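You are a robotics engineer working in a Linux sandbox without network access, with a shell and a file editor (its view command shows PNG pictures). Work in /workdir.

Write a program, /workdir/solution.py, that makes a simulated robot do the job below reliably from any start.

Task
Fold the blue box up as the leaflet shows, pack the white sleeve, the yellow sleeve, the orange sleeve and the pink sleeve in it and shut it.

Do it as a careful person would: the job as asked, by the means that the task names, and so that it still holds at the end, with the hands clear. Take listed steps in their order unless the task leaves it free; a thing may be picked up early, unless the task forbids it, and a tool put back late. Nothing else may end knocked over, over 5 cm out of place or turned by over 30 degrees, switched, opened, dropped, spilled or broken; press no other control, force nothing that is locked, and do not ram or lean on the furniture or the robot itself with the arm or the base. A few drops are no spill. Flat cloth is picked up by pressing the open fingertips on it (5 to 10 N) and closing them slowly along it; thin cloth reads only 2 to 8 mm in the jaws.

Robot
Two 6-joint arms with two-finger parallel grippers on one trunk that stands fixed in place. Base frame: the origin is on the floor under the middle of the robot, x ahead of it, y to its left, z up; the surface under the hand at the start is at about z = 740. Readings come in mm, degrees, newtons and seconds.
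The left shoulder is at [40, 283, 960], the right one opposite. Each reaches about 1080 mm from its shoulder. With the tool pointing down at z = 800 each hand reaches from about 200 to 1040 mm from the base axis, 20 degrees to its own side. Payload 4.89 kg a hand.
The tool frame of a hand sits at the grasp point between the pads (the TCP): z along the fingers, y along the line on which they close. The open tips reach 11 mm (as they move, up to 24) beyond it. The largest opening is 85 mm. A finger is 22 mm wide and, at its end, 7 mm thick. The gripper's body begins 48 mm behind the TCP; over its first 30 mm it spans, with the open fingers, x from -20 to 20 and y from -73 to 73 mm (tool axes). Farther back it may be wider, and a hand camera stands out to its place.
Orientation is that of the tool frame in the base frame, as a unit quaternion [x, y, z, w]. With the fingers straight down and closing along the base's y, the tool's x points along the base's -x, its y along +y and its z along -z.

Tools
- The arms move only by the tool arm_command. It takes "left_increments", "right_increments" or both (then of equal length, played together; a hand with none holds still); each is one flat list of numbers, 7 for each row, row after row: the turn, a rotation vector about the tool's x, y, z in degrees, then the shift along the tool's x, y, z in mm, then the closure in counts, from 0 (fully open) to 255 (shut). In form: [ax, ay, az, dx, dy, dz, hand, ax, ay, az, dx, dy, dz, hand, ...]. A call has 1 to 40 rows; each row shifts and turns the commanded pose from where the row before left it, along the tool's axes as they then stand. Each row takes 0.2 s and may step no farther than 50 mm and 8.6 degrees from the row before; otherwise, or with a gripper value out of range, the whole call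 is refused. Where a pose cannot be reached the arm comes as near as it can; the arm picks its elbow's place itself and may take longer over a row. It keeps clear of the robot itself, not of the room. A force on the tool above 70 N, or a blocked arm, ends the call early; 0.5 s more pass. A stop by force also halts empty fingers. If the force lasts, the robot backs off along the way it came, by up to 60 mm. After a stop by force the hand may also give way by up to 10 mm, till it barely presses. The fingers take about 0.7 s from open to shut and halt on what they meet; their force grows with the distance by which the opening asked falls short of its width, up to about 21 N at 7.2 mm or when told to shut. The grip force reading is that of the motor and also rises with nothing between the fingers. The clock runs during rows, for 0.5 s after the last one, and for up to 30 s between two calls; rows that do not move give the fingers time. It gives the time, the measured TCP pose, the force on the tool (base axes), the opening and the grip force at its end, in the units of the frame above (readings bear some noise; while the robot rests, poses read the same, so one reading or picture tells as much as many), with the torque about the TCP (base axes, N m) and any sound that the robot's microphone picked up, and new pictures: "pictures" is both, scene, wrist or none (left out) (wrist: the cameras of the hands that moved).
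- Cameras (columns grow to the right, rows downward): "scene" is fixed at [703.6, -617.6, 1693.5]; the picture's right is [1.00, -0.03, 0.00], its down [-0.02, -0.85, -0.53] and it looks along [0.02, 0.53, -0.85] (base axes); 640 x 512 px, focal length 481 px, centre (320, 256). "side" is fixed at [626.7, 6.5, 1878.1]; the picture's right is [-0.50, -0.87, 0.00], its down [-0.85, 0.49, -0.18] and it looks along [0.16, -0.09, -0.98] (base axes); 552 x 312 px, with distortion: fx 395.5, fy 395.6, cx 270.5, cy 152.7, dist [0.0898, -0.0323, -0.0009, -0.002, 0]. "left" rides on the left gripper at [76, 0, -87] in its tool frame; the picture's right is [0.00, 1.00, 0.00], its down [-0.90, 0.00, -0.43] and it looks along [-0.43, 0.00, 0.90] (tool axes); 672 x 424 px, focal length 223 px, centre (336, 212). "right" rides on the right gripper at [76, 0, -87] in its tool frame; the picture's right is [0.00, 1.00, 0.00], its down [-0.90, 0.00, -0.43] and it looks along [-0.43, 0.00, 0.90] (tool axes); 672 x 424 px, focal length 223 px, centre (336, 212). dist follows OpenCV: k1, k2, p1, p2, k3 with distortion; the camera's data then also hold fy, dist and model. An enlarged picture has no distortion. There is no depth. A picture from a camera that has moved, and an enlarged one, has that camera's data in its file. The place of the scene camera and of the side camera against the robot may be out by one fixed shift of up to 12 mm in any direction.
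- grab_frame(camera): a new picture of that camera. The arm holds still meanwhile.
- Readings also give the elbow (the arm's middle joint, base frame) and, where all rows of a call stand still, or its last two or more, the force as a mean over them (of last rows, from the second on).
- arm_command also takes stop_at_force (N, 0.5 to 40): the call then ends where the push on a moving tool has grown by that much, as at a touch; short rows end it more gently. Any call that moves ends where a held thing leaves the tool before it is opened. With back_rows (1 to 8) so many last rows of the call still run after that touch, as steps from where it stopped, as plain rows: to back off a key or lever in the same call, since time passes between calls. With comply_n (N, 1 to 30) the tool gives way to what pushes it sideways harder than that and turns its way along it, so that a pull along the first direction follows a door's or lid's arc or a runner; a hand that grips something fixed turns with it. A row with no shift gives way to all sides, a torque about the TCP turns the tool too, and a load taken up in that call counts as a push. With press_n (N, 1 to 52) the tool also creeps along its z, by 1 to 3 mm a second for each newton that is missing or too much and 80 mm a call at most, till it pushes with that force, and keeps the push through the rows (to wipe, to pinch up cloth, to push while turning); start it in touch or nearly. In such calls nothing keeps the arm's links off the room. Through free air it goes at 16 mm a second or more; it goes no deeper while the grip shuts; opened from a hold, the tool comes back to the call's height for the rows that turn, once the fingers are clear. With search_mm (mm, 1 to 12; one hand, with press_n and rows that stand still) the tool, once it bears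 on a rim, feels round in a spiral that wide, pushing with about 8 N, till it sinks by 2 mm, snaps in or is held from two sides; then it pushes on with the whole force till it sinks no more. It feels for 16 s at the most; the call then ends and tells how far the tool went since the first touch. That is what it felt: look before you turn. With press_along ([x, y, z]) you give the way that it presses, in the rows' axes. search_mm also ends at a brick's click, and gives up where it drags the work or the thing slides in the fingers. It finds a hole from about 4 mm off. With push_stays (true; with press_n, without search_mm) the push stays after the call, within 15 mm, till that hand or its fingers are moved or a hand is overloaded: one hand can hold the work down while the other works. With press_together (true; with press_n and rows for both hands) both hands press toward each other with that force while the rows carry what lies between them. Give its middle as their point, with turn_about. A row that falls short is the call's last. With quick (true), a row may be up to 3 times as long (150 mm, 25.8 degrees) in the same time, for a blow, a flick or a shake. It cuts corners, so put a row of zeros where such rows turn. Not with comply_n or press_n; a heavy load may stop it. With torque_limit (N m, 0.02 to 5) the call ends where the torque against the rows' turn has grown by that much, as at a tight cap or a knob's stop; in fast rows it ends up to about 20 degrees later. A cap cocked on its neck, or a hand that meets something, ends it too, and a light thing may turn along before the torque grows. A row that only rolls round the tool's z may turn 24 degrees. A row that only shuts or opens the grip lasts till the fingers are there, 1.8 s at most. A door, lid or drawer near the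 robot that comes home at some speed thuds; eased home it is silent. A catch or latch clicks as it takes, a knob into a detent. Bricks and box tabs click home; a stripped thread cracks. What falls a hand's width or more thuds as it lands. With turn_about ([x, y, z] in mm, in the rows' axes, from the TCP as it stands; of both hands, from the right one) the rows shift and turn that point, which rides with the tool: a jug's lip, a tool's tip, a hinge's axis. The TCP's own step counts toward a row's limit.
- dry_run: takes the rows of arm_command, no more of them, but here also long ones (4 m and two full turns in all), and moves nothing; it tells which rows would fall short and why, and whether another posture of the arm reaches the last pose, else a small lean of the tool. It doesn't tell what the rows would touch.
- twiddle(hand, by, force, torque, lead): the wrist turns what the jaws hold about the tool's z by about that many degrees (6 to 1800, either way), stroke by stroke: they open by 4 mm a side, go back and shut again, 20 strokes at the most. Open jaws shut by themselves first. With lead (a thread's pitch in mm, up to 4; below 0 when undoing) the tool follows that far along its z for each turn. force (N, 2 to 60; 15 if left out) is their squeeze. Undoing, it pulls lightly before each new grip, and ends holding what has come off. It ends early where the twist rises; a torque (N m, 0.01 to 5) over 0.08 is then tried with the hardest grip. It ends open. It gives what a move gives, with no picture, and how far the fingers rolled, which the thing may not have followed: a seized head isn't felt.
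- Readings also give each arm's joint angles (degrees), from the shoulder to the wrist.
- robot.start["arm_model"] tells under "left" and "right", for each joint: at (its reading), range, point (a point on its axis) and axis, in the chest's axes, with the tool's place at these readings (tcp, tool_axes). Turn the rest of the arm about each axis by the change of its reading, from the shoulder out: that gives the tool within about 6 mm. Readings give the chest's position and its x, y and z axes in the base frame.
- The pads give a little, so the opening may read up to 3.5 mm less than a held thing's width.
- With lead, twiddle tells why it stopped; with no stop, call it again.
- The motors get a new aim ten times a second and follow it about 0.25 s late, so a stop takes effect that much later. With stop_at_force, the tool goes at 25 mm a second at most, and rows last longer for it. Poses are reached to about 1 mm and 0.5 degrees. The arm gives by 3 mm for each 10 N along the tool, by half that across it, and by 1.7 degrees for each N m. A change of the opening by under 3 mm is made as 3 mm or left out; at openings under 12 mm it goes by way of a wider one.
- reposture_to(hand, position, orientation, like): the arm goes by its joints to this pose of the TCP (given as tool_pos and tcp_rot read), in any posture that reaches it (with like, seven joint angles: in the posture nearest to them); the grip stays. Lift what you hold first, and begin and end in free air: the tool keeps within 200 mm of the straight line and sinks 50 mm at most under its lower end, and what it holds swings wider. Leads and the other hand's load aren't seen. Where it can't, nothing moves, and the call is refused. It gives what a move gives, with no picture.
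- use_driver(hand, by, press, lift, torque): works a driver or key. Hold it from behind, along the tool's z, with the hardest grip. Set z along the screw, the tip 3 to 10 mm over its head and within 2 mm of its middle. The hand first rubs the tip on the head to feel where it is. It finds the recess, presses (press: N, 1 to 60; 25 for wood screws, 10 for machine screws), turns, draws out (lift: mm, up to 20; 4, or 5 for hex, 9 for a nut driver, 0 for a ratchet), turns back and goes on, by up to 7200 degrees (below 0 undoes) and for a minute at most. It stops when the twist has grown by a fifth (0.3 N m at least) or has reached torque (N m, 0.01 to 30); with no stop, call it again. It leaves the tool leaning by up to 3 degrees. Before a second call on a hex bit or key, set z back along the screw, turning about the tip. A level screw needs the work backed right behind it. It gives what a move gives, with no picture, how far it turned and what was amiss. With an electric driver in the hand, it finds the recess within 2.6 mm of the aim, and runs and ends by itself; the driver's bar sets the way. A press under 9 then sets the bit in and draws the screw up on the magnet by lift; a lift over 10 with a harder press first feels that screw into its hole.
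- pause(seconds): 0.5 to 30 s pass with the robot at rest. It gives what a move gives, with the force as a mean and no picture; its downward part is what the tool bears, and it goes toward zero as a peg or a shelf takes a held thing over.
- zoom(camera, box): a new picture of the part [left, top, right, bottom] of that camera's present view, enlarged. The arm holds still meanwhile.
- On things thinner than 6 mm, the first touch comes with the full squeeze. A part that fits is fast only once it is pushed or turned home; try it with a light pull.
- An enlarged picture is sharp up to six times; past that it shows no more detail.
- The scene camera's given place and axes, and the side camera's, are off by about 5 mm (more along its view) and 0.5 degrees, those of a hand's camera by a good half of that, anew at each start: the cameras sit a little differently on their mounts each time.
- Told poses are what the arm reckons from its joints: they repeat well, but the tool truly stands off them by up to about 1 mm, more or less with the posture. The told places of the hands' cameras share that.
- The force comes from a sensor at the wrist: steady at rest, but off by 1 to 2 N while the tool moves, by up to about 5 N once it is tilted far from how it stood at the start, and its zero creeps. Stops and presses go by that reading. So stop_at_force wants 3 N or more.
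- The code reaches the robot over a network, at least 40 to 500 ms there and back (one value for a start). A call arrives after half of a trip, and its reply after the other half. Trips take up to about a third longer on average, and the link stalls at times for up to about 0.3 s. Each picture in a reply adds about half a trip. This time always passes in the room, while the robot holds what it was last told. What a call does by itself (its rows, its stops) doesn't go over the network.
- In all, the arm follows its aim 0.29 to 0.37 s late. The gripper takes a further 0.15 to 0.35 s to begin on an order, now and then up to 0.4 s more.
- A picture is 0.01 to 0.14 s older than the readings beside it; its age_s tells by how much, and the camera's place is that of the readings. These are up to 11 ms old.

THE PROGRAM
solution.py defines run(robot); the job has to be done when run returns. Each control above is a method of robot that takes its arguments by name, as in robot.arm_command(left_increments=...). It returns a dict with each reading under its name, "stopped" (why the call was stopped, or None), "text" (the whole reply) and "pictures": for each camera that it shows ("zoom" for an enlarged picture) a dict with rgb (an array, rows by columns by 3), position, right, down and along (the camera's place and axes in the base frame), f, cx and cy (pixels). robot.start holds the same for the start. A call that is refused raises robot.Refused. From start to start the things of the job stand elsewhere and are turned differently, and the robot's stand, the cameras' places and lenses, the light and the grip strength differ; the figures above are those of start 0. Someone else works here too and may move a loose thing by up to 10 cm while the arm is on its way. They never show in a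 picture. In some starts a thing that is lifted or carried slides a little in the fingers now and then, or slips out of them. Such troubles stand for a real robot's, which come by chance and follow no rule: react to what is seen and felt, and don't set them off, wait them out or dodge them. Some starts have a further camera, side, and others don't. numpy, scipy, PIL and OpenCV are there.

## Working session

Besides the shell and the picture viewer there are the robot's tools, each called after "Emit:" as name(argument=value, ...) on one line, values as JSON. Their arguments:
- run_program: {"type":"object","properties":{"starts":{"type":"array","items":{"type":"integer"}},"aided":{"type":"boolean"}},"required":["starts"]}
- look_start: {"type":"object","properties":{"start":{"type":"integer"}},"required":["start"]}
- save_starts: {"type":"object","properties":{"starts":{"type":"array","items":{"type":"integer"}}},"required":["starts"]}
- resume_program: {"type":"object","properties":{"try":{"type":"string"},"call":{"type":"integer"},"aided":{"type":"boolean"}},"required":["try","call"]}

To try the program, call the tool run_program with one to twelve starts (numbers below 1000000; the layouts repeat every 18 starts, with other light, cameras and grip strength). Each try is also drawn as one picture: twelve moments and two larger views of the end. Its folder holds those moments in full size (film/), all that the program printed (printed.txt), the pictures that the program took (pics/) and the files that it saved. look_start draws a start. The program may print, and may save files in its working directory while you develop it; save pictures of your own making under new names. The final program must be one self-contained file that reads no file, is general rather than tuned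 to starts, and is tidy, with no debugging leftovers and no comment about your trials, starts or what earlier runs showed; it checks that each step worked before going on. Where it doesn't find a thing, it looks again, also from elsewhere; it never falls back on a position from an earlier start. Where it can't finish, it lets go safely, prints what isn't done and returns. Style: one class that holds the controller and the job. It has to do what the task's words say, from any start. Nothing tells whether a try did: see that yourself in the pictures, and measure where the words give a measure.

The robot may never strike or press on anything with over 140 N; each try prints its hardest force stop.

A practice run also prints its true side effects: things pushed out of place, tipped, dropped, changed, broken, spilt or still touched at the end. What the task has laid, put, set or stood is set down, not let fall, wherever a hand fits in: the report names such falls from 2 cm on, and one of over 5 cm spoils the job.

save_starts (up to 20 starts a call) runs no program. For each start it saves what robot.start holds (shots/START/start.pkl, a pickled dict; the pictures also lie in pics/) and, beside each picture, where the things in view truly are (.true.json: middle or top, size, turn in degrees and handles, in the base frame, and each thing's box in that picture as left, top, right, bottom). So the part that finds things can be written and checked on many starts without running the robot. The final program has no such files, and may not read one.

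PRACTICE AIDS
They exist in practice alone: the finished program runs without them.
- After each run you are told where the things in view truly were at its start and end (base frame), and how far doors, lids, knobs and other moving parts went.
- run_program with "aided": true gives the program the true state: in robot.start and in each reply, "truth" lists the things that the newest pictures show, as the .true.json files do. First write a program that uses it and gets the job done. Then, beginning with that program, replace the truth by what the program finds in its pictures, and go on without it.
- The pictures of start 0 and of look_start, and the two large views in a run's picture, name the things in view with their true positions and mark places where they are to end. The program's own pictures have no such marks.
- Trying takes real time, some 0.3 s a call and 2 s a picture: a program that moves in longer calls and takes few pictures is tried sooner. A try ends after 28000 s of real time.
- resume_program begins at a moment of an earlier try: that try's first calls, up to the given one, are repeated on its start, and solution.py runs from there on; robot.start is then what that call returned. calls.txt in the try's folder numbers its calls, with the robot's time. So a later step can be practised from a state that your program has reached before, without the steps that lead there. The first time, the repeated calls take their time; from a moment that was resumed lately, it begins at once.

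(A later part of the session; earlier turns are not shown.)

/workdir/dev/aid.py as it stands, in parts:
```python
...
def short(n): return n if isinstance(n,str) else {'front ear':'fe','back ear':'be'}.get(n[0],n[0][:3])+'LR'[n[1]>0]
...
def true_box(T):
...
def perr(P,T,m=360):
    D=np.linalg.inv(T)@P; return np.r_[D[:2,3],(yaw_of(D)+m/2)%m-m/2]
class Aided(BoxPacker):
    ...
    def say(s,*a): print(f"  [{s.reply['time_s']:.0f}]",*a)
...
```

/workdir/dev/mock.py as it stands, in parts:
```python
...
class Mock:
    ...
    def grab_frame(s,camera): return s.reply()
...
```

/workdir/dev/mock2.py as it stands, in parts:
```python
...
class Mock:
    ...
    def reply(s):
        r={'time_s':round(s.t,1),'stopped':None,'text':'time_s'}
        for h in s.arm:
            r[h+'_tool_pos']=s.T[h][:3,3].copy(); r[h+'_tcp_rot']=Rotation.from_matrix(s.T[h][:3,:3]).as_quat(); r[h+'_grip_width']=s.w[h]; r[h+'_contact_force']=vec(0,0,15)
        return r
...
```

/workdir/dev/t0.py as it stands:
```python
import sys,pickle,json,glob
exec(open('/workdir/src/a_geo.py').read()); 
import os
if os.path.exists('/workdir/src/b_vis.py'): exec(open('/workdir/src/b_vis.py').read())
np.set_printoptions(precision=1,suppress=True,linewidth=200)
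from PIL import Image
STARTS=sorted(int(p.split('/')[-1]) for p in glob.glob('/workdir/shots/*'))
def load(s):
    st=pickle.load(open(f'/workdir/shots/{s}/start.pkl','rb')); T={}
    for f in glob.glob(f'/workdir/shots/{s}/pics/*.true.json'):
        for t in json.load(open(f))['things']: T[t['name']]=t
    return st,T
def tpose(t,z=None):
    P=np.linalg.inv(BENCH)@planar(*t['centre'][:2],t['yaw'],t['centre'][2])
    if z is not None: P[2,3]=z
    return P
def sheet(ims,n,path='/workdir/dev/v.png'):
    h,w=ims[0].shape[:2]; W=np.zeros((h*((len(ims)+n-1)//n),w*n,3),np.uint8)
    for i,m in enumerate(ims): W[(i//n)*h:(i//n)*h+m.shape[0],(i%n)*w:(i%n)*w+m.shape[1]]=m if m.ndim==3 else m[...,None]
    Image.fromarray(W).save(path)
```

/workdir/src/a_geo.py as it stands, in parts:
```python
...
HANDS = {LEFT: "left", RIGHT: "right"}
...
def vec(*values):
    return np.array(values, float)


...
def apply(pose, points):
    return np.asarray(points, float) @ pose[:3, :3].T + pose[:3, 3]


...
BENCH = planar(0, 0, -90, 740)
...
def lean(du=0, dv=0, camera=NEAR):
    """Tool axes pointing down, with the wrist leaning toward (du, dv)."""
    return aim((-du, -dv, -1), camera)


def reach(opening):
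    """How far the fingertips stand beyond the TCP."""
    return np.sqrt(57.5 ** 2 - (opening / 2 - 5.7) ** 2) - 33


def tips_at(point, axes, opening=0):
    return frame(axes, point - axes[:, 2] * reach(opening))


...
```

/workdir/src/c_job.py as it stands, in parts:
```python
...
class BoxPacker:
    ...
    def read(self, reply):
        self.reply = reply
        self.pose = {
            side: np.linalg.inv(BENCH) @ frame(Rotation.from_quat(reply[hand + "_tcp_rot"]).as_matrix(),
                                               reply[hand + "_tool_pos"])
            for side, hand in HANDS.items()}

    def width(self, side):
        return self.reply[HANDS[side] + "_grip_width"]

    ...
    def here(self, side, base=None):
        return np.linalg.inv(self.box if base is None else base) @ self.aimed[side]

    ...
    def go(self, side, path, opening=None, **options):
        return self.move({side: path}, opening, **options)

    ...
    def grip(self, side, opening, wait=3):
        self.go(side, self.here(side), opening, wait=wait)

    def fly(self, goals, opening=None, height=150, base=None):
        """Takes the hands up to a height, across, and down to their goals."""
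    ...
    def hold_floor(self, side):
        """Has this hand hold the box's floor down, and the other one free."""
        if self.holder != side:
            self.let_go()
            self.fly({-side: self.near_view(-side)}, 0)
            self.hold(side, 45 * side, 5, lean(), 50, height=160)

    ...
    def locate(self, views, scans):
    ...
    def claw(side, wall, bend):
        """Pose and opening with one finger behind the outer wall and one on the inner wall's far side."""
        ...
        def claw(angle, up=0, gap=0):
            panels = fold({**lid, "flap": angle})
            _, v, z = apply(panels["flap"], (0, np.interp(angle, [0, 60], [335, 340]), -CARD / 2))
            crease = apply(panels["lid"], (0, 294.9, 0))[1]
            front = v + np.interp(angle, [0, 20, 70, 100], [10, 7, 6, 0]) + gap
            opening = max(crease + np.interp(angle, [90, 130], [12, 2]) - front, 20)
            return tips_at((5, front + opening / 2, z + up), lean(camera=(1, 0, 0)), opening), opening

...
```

```bash
cd /workdir && ls runs/038_start14 | head -20; head -5 runs/038_start14/calls.txt | cut -c1-300; awk '$0~/ (29[0-9]|30[0-9]|31[0-9]|32[0-1])\.[0-9]/' runs/038_start14/calls.txt | cut -c1-220; grep -n "def box\|def note\|def angles\|def look" -A12 dev/lib.py | head -70
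```

```text
calls.txt
film
film.png
pics
printed.txt
rec_00_001_sweep.pkl
rec_01_002_refind.pkl
rec_01_003_grip.pkl
rec_01_004_refind.pkl
rec_02_005_locate.pkl
rec_02_006_locate.pkl
rec_03_007_locate.pkl
rec_04_008_locate.pkl
rec_05_009_locate.pkl
rec_06_010_locate.pkl
rec_06_011_locate.pkl
rec_07_012_locate.pkl
rec_07_013_locate.pkl
rec_08_014_locate.pkl
rec_08_015_locate.pkl
1 2.6 s arm_command
2 3.7 s pause
3 3.8 s grab_frame
4 4.0 s grab_frame
5 7.7 s arm_command
119 290.5 s pause
120 290.6 s grab_frame
121 294.7 s arm_command
122 297.3 s arm_command
123 302.2 s arm_command
124 305.0 s arm_command
125 307.0 s arm_command
126 309.8 s arm_command
127 313.2 s arm_command
128 315.0 s arm_command
129 316.0 s arm_command
130 319.6 s arm_command
131 320.7 s pause
132 320.8 s grab_frame
59:    def box(s):
60-        b=s.truth['blue box']; X=[(0,0)]; Y=[b['centre'][:2]]
61-        for n,t in s.truth.items():
62-            if 'now' in t: s.ang[SHORT[n[9:]]]=t['now']
63-        F=fold(s.ang)
64-        for n,t in s.truth.items():
65-            if 'now' in t and SHORT[n[9:]] in PIV:
66-                k=SHORT[n[9:]]; X.append(PIV[k]); Y.append(t['pivot'][:2])
67-        X=A(X); Y=A(Y); a=np.radians(b['yaw'])
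68-        if len(X)>2:
69-            x=X-X.mean(0); y=Y-Y.mean(0); a2=np.arctan2((x[:,0]*y[:,1]-x[:,1]*y[:,0]).sum(),(x*y).sum())
70-            a+=np.clip((a2-a+np.pi)%(2*np.pi)-np.pi,-.0087,.0087)
71-        R=rot((0,0,1),np.degrees(a)); s.B=frame(R,[*(Y-X@R[:2,:2].T).mean(0),740]); return s.B
72:    def angles(s,tag=''):
73-        b=s.truth.get('blue box',{})
74-        print(tag,'|',b.get('centre'),b.get('yaw'),b.get('tilt'),' '.join(f'{SHORT[n[9:]]}={t["now"]:.0f}' for n,t in sorted(s.truth.items()) if 'now' in t and (abs(t['now'])>1 or 'outer' in n)),'| t',s.last['time_s'],'n',s.n)
75:    def look(s,tag='',cam='side'):
76-        r=s.r.grab_frame(camera=cam); s.n+=1
77-        if r.get('truth'): s.truth={t['name']:t for t in r['truth']}
78-        s.angles(tag)
79-    def say(s,tag,hands=('left','right')):
80-        Bi=np.linalg.inv(s.B); r=s.last
81-        print(tag,'t',r['time_s'],*[f"{h[0]} tip {(Bi@s.pose[h]@A(0,0,reach(r[h+'_grip_width']),1))[:3]} F {Bi[:3,:3]@r[h+'_contact_force']} w {r[h+'_grip_width']}" for h in hands],r['stopped'] or '')
82-    def move(s,left=None,right=None,step=30,turn=7,gl=None,gr=None,wait=0,**kw):
83-        P={h:(list(p) if isinstance(p,list) else [p]) for h,p in(('left',left),('right',right)) if p is not None}
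84-        G={}
85-        for h,g in(('left',gl),('right',gr)):
86-            if isinstance(g,list): G[h]=g
87-            elif g is not None:
```

```bash
cd /workdir && cat > src/mk.sh <<'E'
#!/bin/bash
cd /workdir; cat src/a_geo.py src/b_vis.py src/c_job.py > solution.py
[ -n "$1" ] && { echo "CONF=dict($2)"; cat dev/aid.py; } >> solution.py
[ -n "$3" ] && cat $3 >> solution.py
python3 -m py_compile solution.py
E
cat >> dev/aid.py <<'E'
def probe(s,tag,side,cam=None):
    """true state of one side"""
    r=s.robot.grab_frame(camera=cam or 'scene'); T={t['name']:t for t in r.get('truth') or []}; B,a=true_box(T)
    if B is None: B=s.box
    Bi=np.linalg.inv(B); tip=apply(Bi@s.pose[side],(0,0,reach(s.width(side)))); F=lambda g:(Bi@np.linalg.inv(BENCH))[:3,:3]@s.reply[HANDS[g]+'_contact_force']
    s.say(tag,*[f'{short(n)[:3]} {a[n]:.0f}' for n in a if n in('front','back') or (not isinstance(n,str) and n[1]==side and n[0]!='wing')],'| d',perr(B,s.box),'tip',tip,'w',s.width(side),'F',F(side).round(),'H',F(-side).round())
Aided.probe=probe
E
cat > dev/x1.py <<'E'
def roll_side_wall(self, side):
    def stroke(stations, step=7):
        return [self.claw(side, *(vec(*a) + (vec(*b) - a) * share)) for a, b in zip(stations, stations[1:])
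                for share in np.linspace(0, 1, int(np.abs(vec(*b) - a).max() / step) + 2)[1:]]
    def over_wall(z, opening):
        return tips_at((111 * side, 0, z), lean(), opening), opening
    self.hold_floor(-side)
    self.go(-side,self.here(-side),wait=4,press_n=15,push_stays=True); print(self.reply['text'][:300].replace('\n',' | '))
    self.probe('start',side)
    start, opening = self.claw(side, 30, 40)
    self.fly({side: start}, opening, 140)
    S=[(30, 40), (55, 60), (74, 68), (86, 70),(86,80),(86,90),(86,100),(87,110),(88,130),(89,150),(90,160)]
    for a,b in zip(S,S[1:]):
        self.go(side, stroke([a,b])); self.probe(str(b),side)
        if b in((86,70),(86,100),(88,130)): self.robot.grab_frame(camera=HANDS[side])
    self.go(side, self.claw(side, 90, 180)[0], 0, wait=5); self.probe('shut',side)
    self.grip(side, 30, wait=2); self.probe('open',side)
    self.go(side, [over_wall(80, 30), over_wall(80, 0), over_wall(72, 0), over_wall(68, 0)], step=15); self.probe('over',side)
    self.go(side, over_wall(57, 0), step=3, wait=1); self.probe('press',side)
    self.go(side, over_wall(85, 0))
Aided.roll_side_wall=roll_side_wall
E
src/mk.sh aid "last=9" dev/x1.py; grep -n "330\.[0-9]\|331\.[0-9]" runs/038_start3/calls.txt;  grep -n " 402\.[0-9]\| 326\.[0-9]" runs/038_start103/calls.txt
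```

```text
142:142 330.8 s pause
143:143 330.9 s grab_frame
133:133 326.0 s pause
134:134 326.3 s grab_frame
164:164 402.6 s pause
165:165 402.9 s grab_frame
```

Emit:
resume_program(try="038_start3", call=142, aided=true)

```text
start 3: the program ran to its end; ended at 459 s after 92 calls; force stops 3, the hardest at 76 N; side effects: none; picture: runs/039_start3/film.png
truly, at the start (base frame, mm): blue box middle [682.0, -28.0, 741.0], turned -140.0 degrees; white sleeve middle [601.0, 242.0, 762.0], turned 55.0 degrees; blue box inside top [685.0, -31.0, 742.0], turned -140.0 degrees; yellow sleeve middle [661.0, 439.0, 762.0], turned 72.0 degrees; orange sleeve middle [590.0, -322.0, 762.0], turned -10.0 degrees; pink sleeve middle [627.0, -528.0, 762.0], turned -110.0 degrees; blue box right back ear middle [639.0, -205.0, 741.0], turned to 0.0 degrees (shut 90.0, open 0.0); blue box right lid wing middle [726.0, -281.0, 741.0], turned to 0.0 degrees (shut 90.0, open 0.0); blue box right inner wall middle [521.0, -164.0, 741.0], turned to 0.0 degrees (shut 90.0, open 0.0); blue box right wall top middle [546.0, -142.0, 741.0], turned to 0.0 degrees (shut 90.0, open 0.0); blue box right outer wall middle [571.0, -121.0, 741.0], turned to 0.0 degrees (shut 90.0, open 0.0); blue box left front ear middle [724.0, 149.0, 741.0], turned to -0.0 degrees (shut 90.0, open 0.0); blue box back wall middle [753.0, -112.0, 741.0], turned to -0.0 degrees (shut 90.0, open 0.0); blue box front wall middle [612.0, 56.0, 741.0], turned to 0.0 degrees (shut 90.0, open 0.0); blue box lid middle [822.0, -195.0, 741.0], turned to 0.0 degrees (shut 90.0, open 0.0); blue box right front ear middle [500.0, -40.0, 741.0], turned to -0.0 degrees (shut 90.0, open 0.0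)
truly, at the end (base frame, mm): blue box middle [532.0, 8.0, 741.0], turned -89.0 degrees; white sleeve middle [769.0, 316.0, 762.0], turned -30.0 degrees; blue box inside top [536.0, 8.0, 742.0], turned -89.0 degrees; yellow sleeve middle [661.0, 439.0, 762.0], turned 72.0 degrees; orange sleeve middle [704.0, -403.0, 762.0], turned -30.0 degrees; pink sleeve middle [627.0, -528.0, 762.0], turned -110.0 degrees; blue box left lid wing middle [634.0, 138.0, 882.0], turned to -1.1 degrees (shut 90.0, open 0.0); blue box tuck flap middle [647.0, 10.0, 983.0], turned to -0.0 degrees (shut 90.0, open 0.0); blue box right lid wing middle [637.0, -119.0, 882.0], turned to 1.2 degrees (shut 90.0, open 0.0); blue box left inner wall middle [530.0, 132.0, 809.0], turned to 47.7 degrees (shut 90.0, open 0.0); blue box left wall top middle [530.0, 159.0, 792.0], turned to 51.3 degrees (shut 90.0, open 0.0); blue box lid middle [635.0, 10.0, 878.0], turned to 7.4 degrees (shut 90.0, open 0.0); blue box left front ear middle [482.0, 120.0, 776.0], turned to 86.5 degrees (shut 90.0, open 0.0); blue box right front ear middle [485.0, -107.0, 776.0], turned to 84.3 degrees (shut 90.0, open 0.0); blue box left outer wall middle [530.0, 141.0, 765.0], turned to 51.5 degrees (shut 90.0, open 0.0); blue box left back ear middle [582.0, 122.0, 778.0], turned to 86.0 degrees (shut 90.0, open 0.0)
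truly, parts that move: blue box right back ear turns from 90 (shut) to 0 (open) degrees: 0 at the start, -7.1 to 155.3 on the way, 83.1 at the end; blue box right lid wing turns from 90 (shut) to 0 (open) degrees: 0 at the start, 0 to 1.9 on the way, 1.2 at the end; blue box right inner wall turns from 90 (shut) to 0 (open) degrees: 0 at the start, 0 to 0 on the way, -0 at the end; blue box right wall top turns from 90 (shut) to 0 (open) degrees: 0 at the start, 0 to 1 on the way, 0.7 at the end; blue box right outer wall turns from 90 (shut) to 0 (open) degrees: 0 at the start, -0.1 to 0.4 on the way, 0 at the end; blue box left front ear turns from 90 (shut) to 0 (open) degrees: -0 at the start, -11.4 to 160.4 on the way, 86.5 at the end; blue box back wall turns from 90 (shut) to 0 (open) degrees: -0 at the start, -0 to 91.4 on the way, 76 at the end; blue box front wall turns from 90 (shut) to 0 (open) degrees: 0 at the start, 0 to 143.6 on the way, 80 at the end
1.5 -0.8] tip [-92.8  -1.2  49.5] w 46.6 F [ 3. -8. 39.] H [ 0. -0. 15.]
  [402] ! stopped in row 3 (left hand): the force on the tool passed its limit at 75 N (the readings are from after the stop); the commanded pose is now the measured one
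Could not roll the left wall in: a move was stopped: stopped in row 3 (left hand): the force on the tool passed its limit at 75 N (the readings are from after the stop); the commanded pose is now the measured one.
time_s: 425.9 | left_tool_pos: [513.5, 167.4, 978.3] | left_tcp_rot: [0.687, 0.71, -0.105, 0.109] | left_contact_force: [-1.1, -0.1, 0.1] | left_mean force: [-0.99, -0.05, 0.05] | left_torque: [0.01, -0.1, 0.03] | left_grip_width: 0.0 | left_grip_force: 32.7 | left_joint angles: [5.8, 2.6, 0.0, 114.7, 119.6, 72.8, 
  [426] start bac 76 fro 80 beL 86 | d [-2.1  2.1 -0.7] tip [-158.7  -13.8  215.2] w 0.0 F [ 0. -1.  0.] H [ 1. -4. 15.]
  [432] (55, 60) inn 40 top 52 out 51 feL 86 beL 86 bac 76 fro 80 | d [-2.1  2.6 -0.7] tip [-139.1   -4.3   85.5] w 10.7 F [-1. -1.  0.] H [ 1. -3. 15.]
  [433] (74, 68) inn 43 top 61 out 57 feL 86 beL 93 bac 76 fro 80 | d [-2.1  2.6 -0.7] tip [-112.4   -3.6   75.7] w 36.3 F [-2. -1.  4.] H [ 1. -3. 14.]
  [435] (86, 70) inn 34 top 68 out 73 feL 104 beL 113 bac 80 fro 82 | d [-2.1  2.6 -0.7] tip [-98.1  -3.2  65.9] w 50.0 F [-3. -3.  4.] H [ 1. -3. 15.]
  [438] (86, 80) inn 34 top 67 out 74 feL 101 beL 109 bac 80 fro 82 | d [-2.1  2.6 -0.7] tip [-96.4  -3.1  57.5] w 54.8 F [-2. -2.  4.] H [ 1. -2. 14.]
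  [440] (86, 90) inn 39 top 67 out 75 feL 101 beL 108 bac 84 fro 84 | d [-2.1  2.6 -0.7] tip [-95.4  -2.9  53.3] w 52.2 F [-1. -1.  6.] H [ 1. -2. 14.]
  [442] (86, 100) inn 43 top 68 out 77 feL 101 beL 108 bac 88 fro 87 | d [-2.1  2.6 -0.7] tip [-94.8  -2.8  50.7] w 49.6 F [-0. -2.  6.] H [ 1. -2. 15.]
  [444] (87, 110) inn 55 top 59 out 79 feL 101 beL 110 bac 90 fro 88 | d [-2.3  2.6 -0.9] tip [-93.1  -2.8  48.4] w 48.1 F [ 1. -4. 13.] H [ 0. -1. 14.]
  [446] (88, 130) inn 82 top 35 out 83 feL 100 beL 110 bac 91 fro 88 | d [-2.3  2.6 -0.9] tip [-89.9  -2.8  46.9] w 48.5 F [ 3. -9. 41.] H [ 0.  0. 15.]
  [448] ! stopped in row 3 (left hand): the force on the tool passed its limit at 76 N (the readings are from after the stop); the commanded pose is now the measured one
Could not roll the left wall in: a move was stopped: stopped in row 3 (left hand): the force on the tool passed its limit at 76 N (the readings are from after the stop); the commanded pose is now the measured one.
```

```bash
cd /workdir && head -24 runs/039_start3/printed.txt | cut -c1-220; ls runs/039_start3/pics | head -20
```

```text
state from /workdir/runs/038_start3/state.pkl stage 9
9 roll the left wall in 330.8
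time_s: 332.5 | left_tool_pos: [513.4, 169.1, 981.8] | left_tcp_rot: [0.688, 0.708, -0.11, 0.113] | left_contact_force: [-1.0, -0.2, -0.5] | left_mean force: [-0.96, -0.13, -0.46] | left_torque: [0.02, -0.1, 0.05] | left
  [332] start bac 65 fro 73 inn 1 beL 86 | d [ 0.3 -0.3 -0.6] tip [-162.5  -11.4  218.8] w 0.0 F [ 0. -1. -0.] H [ 0.  1. 16.]
  [339] (55, 60) inn 2 top 57 out 54 feL 86 bac 65 beL 86 fro 73 | d [ 0.2 -0.3 -0.6] tip [-141.2   -1.    88.1] w 10.7 F [-1. -1.  0.] H [-0.  1. 16.]
  [340] (74, 68) inn 3 top 70 out 67 feL 86 beL 86 bac 65 fro 73 | d [ 0.2 -0.3 -0.6] tip [-114.8   -0.8   78. ] w 36.3 F [-1. -2.  2.] H [ 0.  0. 16.]
  [342] (86, 70) top 69 inn -0 out 84 feL 99 beL 106 bac 66 fro 73 | d [ 0.2 -0.3 -0.6] tip [-100.2   -0.4   68.8] w 48.8 F [-2. -3.  4.] H [-0.  1. 16.]
  [344] (86, 80) top 72 inn 4 out 86 feL 105 beL 113 bac 72 fro 76 | d [ 0.2 -0.3 -0.6] tip [-98.1   0.   60.9] w 53.3 F [-1. -2.  6.] H [ 0.  1. 16.]
  [346] (86, 90) top 76 inn 6 out 89 feL 109 beL 117 bac 77 fro 80 | d [ 0.2 -0.3 -0.6] tip [-97.    0.2  58.1] w 51.1 F [ 0. -3.  7.] H [-0.  1. 16.]
  [348] (86, 100) top 84 inn 7 out 91 feL 110 beL 119 bac 85 fro 85 | d [ 0.2 -0.3 -0.6] tip [-96.9   0.1  54. ] w 48.8 F [ 0. -3.  6.] H [-0.  1. 16.]
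  [350] (87, 110) top 84 inn 11 out 91 feL 110 beL 114 bac 87 fro 86 | d [ 0.2 -0.3 -0.6] tip [-96.3   0.3  52.6] w 46.6 F [-2. -5. 16.] H [-1.  0. 17.]
  [352] (88, 130) top 61 inn 44 out 91 beL 112 feL 108 bac 88 fro 87 | d [ 0.2 -0.3 -0.6] tip [-95.8   0.6  52.1] w 50.0 F [-7. -9. 46.] H [-1.  0. 14.]
  [354] ! stopped in row 3 (left hand): the force on the tool passed its limit at 72 N (the readings are from after the stop); the commanded pose is now the measured one
Could not roll the left wall in: a move was stopped: stopped in row 3 (left hand): the force on the tool passed its limit at 72 N (the readings are from after the stop); the commanded pose is now the measured one.
time_s: 383.2 | left_tool_pos: [513.2, 170.4, 981.3] | left_tcp_rot: [0.686, 0.709, -0.112, 0.114] | left_contact_force: [-0.5, -0.5, -0.4] | left_mean force: [-0.56, -0.2, -0.08] | left_torque: [0.05, -0.03, 0.02] | lef
  [383] start bac 76 fro 80 beL 86 feL 86 | d [ 0.4  1.  -0.7] tip [-163.8  -13.1  218.3] w 0.0 F [ 0. -1. -0.] H [ 0. -1. 13.]
  [389] (55, 60) inn 32 top 52 out 51 bac 76 feL 86 beL 86 fro 80 | d [ 0.3  1.1 -0.8] tip [-141.2   -3.    88.4] w 10.7 F [-1. -1. -0.] H [ 0. -1. 14.]
  [391] (74, 68) inn 36 top 65 out 54 feL 86 beL 86 bac 76 fro 80 | d [ 0.3  1.1 -0.8] tip [-114.7   -3.1   77.9] w 35.9 F [-1. -0.  1.] H [ 0. -1. 14.]
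  [392] (86, 70) inn 30 top 72 out 71 feL 100 beL 109 bac 79 fro 81 | d [ 0.3  1.1 -0.8] tip [-100.    -2.3   69.8] w 48.8 F [-2. -3.  4.] H [ 0. -1. 14.]
  [394] (86, 80) inn 28 top 73 out 72 feL 101 beL 110 bac 79 fro 81 | d [ 0.3  1.1 -0.8] tip [-98.4  -2.2  61.3] w 54.8 F [-1. -3.  4.] H [ 0. -1. 14.]
  [395] (86, 90) inn 29 top 72 out 74 feL 103 beL 111 bac 80 fro 81 | d [ 0.3  1.1 -0.8] tip [-97.7  -1.8  57.2] w 51.4 F [-1. -3.  5.] H [ 0. -1. 14.]
  [396] (86, 100) inn 34 top 72 out 76 feL 104 beL 112 bac 85 fro 85 | d [ 0.3  1.1 -0.8] tip [-97.2  -1.8  54.4] w 48.8 F [-1. -4.  7.] H [ 0. -0. 14.]
  [398] (87, 110) inn 39 top 71 out 78 feL 105 beL 113 bac 89 fro 88 | d [ 0.3  1.3 -0.7] tip [-95.8  -1.7  51.1] w 47.7 F [ 1. -4. 12.] H [ 1. -1. 14.]
  [401] (88, 130) inn 60 top 54 out 82 feL 105 beL 114 bac 91 fro 89 | d [ 0.1  1.5 -0.8] tip [-92.8  -1.2  49.5] w 46.6 F [ 3. -8. 39.] H [ 0. -0. 15.]
179_scene.json
179_scene.png
182_scene.json
182_scene.png
184_scene.json
184_scene.png
186_scene.json
186_scene.png
187_left.json
187_left.png
189_scene.json
189_scene.png
191_scene.json
191_scene.png
193_scene.json
193_scene.png
194_left.json
194_left.png
196_scene.json
196_scene.png
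```

```bash
cd /workdir && cat dev/rec.py; cat > /tmp/a.py <<'E'
exec(open('dev/rec.py').read())
for st in ('14','103','3'):
    print(st)
    for f in sorted(glob.glob(f'runs/038_start{st}/rec_*locate.pkl')):
        R=pickle.load(open(f,'rb')); B,a=true_box(R['T'])
        if 4<=R['stage']<=11: print('  ',f[-22:-11],' '.join(f'{short(n)} {v:.0f}' for n,v in a.items() if n in('back','front','lid') or 'ear' in n[0]), '| est',round(R['angles'].get('back',0)),round(R['angles'].get('front',0)))
E
python3 /tmp/a.py
```

```text
exec(open('/workdir/dev/t0.py').read()); exec(open('/workdir/src/c_job.py').read())
_a=open('/workdir/dev/aid.py').read(); exec(_a[:_a.index('class Aided')])
def recs(pat,kind=''):
    return sorted(f for p in pat.split(',') for f in glob.glob(f'/workdir/runs/{p}*/rec_*{kind}*.pkl'))
def lrec(f):
    R=pickle.load(open(f,'rb')); V=[]
    for r in R['views']:
        pic={**r['pic'],'rgb':cv2.imdecode(r['pic']['png'],1)}; v=make_view(r['side'],pic,r['mount']); v.rgb=pic['rgb']; v.tool=r['tool']; v.T=r['T']
        if r['side'] in R['colours']: mark_card(v,*R['colours'][r['side']])
        V.append(v)
    R['V']=V; R['f']=f.split('/')[-2][:14]+'/'+f.split('/')[-1][4:-4]; return R
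def lines(im,v,P,col,k=1,closed=True):
    cv2.polylines(im,[np.round((np.clip(project(v,P),-9999,9999)*k+(k-1)/2)*16).astype(np.int32)],closed,col,1,cv2.LINE_AA,4)
def drawbox(im,v,box,ang,col=(255,0,0),k=1):
    for n,P in fold(ang).items(): lines(im,v,apply(box@P,outline(n)),col,k)
    return im
def drawsl(im,v,P,col=(255,0,0),k=1,top=False):
    for z in (22,) if top else (22,-22): lines(im,v,rectangle(P@frame(origin=(0,0,z)),132,44),col,k)
    return im
14
   /rec_04_008 lid 9 beR -1 beL -1 | est 76 -1
   /rec_05_009 back 75 front 79 beL -1 feL -0 lid 9 | est 75 80
   /rec_06_010 back 75 front 79 beL -1 feL -0 lid 9 | est 75 80
   /rec_06_011 back 67 front 74 beL -1 feL -0 lid 8 beR 84 feR 85 | est 75 80
   /rec_07_012 beR 84 feR 85 back 67 front 74 lid 8 | est 67 75
   /rec_07_013 beR 84 feR 85 back 64 front 73 beL 86 feL 86 lid 8 | est 66 75
   /rec_08_014 beR 84 feR 85 back 64 front 73 beL 86 feL 86 lid 8 | est 63 75
   /rec_08_015 beR 84 feR 85 back 64 front 73 beL 86 feL 86 | est 63 75
   /rec_09_016 beR 84 feR 84 back 85 front 85 lid 7 | est 88 88
   /rec_10_017 beL 90 feL 90 back 85 front 85 lid 7 beR 84 | est 85 85
   /rec_10_018 beL 90 feL 90 back 85 front 84 lid 7 beR 85 | est 85 86
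   /rec_11_019 beL 90 feL 90 back 86 front 86 lid 7 | est 88 88
103
   /rec_04_011 lid 9 beR -1 beL -1 | est 76 0
   /rec_05_012 back 75 front 79 beL -1 feL -0 lid 9 | est 77 80
   /rec_06_013 back 75 front 79 beL -1 feL -0 lid 9 | est 75 80
   /rec_06_014 back 67 front 73 beL -1 feL -0 lid 9 beR 85 feR 85 | est 75 80
   /rec_07_015 beR 85 feR 85 back 67 front 73 lid 9 | est 66 75
   /rec_07_016 beR 85 feR 85 back 65 front 73 beL 87 lid 9 feL 87 | est 66 74
   /rec_08_017 beR 85 feR 85 back 65 front 73 beL 87 lid 9 feL 87 | est 64 75
   /rec_08_018 beR 85 feR 85 back 65 front 73 beL 87 lid 8 feL 87 | est 65 74
   /rec_09_019 beR 84 feR 84 back 87 front 87 lid 8 | est 88 88
   /rec_10_020 beL 90 feL 90 back 87 front 87 lid 8 | est 87 87
   /rec_10_021 beL 90 feL 90 back 87 front 89 lid 8 | est 88 89
   /rec_11_022 back 88 front 89 beR 85 feR 85 beL 90 feL 90 | est 88 88
   /rec_11_023 beL 90 feL 90 back 88 front 89 lid 8 | est 88 88
3
   /rec_04_012 lid 9 beR -1 beL -1 | est 76 -1
   /rec_05_013 back 75 front 79 beL -1 feL -0 lid 9 | est 76 80
   /rec_06_014 back 75 front 79 beL -1 feL -0 lid 9 | est 76 80
   /rec_06_015 back 68 front 73 beL -1 feL -0 lid 9 beR 84 feR 85 | est 75 80
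   /rec_07_016 beR 84 feR 85 back 68 front 73 lid 9 | est 68 75
   /rec_07_017 beR 84 feR 85 back 65 front 73 beL 86 lid 8 feL 86 | est 68 74
   /rec_08_018 beR 84 feR 85 back 65 front 73 beL 86 lid 8 feL 86 | est 66 74
   /rec_08_019 beR 84 feR 85 back 65 front 73 beL 86 lid 8 | est 66 74
   /rec_09_020 beR 82 back 78 feR 84 front 80 lid 7 beL 87 feL 87 | est 88 88
   /rec_09_021 beR 82 feR 83 back 82 front 81 lid 7 | est 88 88
```

```bash
cd /workdir && ls runs/039_start3/pics/*left.png; python3 -c "
import cv2,glob,numpy as np
f=sorted(glob.glob('runs/039_start3/pics/*left.png'))[:6]
im=[cv2.imread(x)[60:424,120:552] for x in f]
cv2.imwrite('dev/v.png',np.vstack([np.hstack(im[:3]),np.hstack(im[3:6])]))"
```

```text
runs/039_start3/pics/187_left.png
runs/039_start3/pics/194_left.png
runs/039_start3/pics/199_left.png
runs/039_start3/pics/220_left.png
runs/039_start3/pics/227_left.png
runs/039_start3/pics/232_left.png
runs/039_start3/pics/253_left.png
runs/039_start3/pics/260_left.png
runs/039_start3/pics/265_left.png
```

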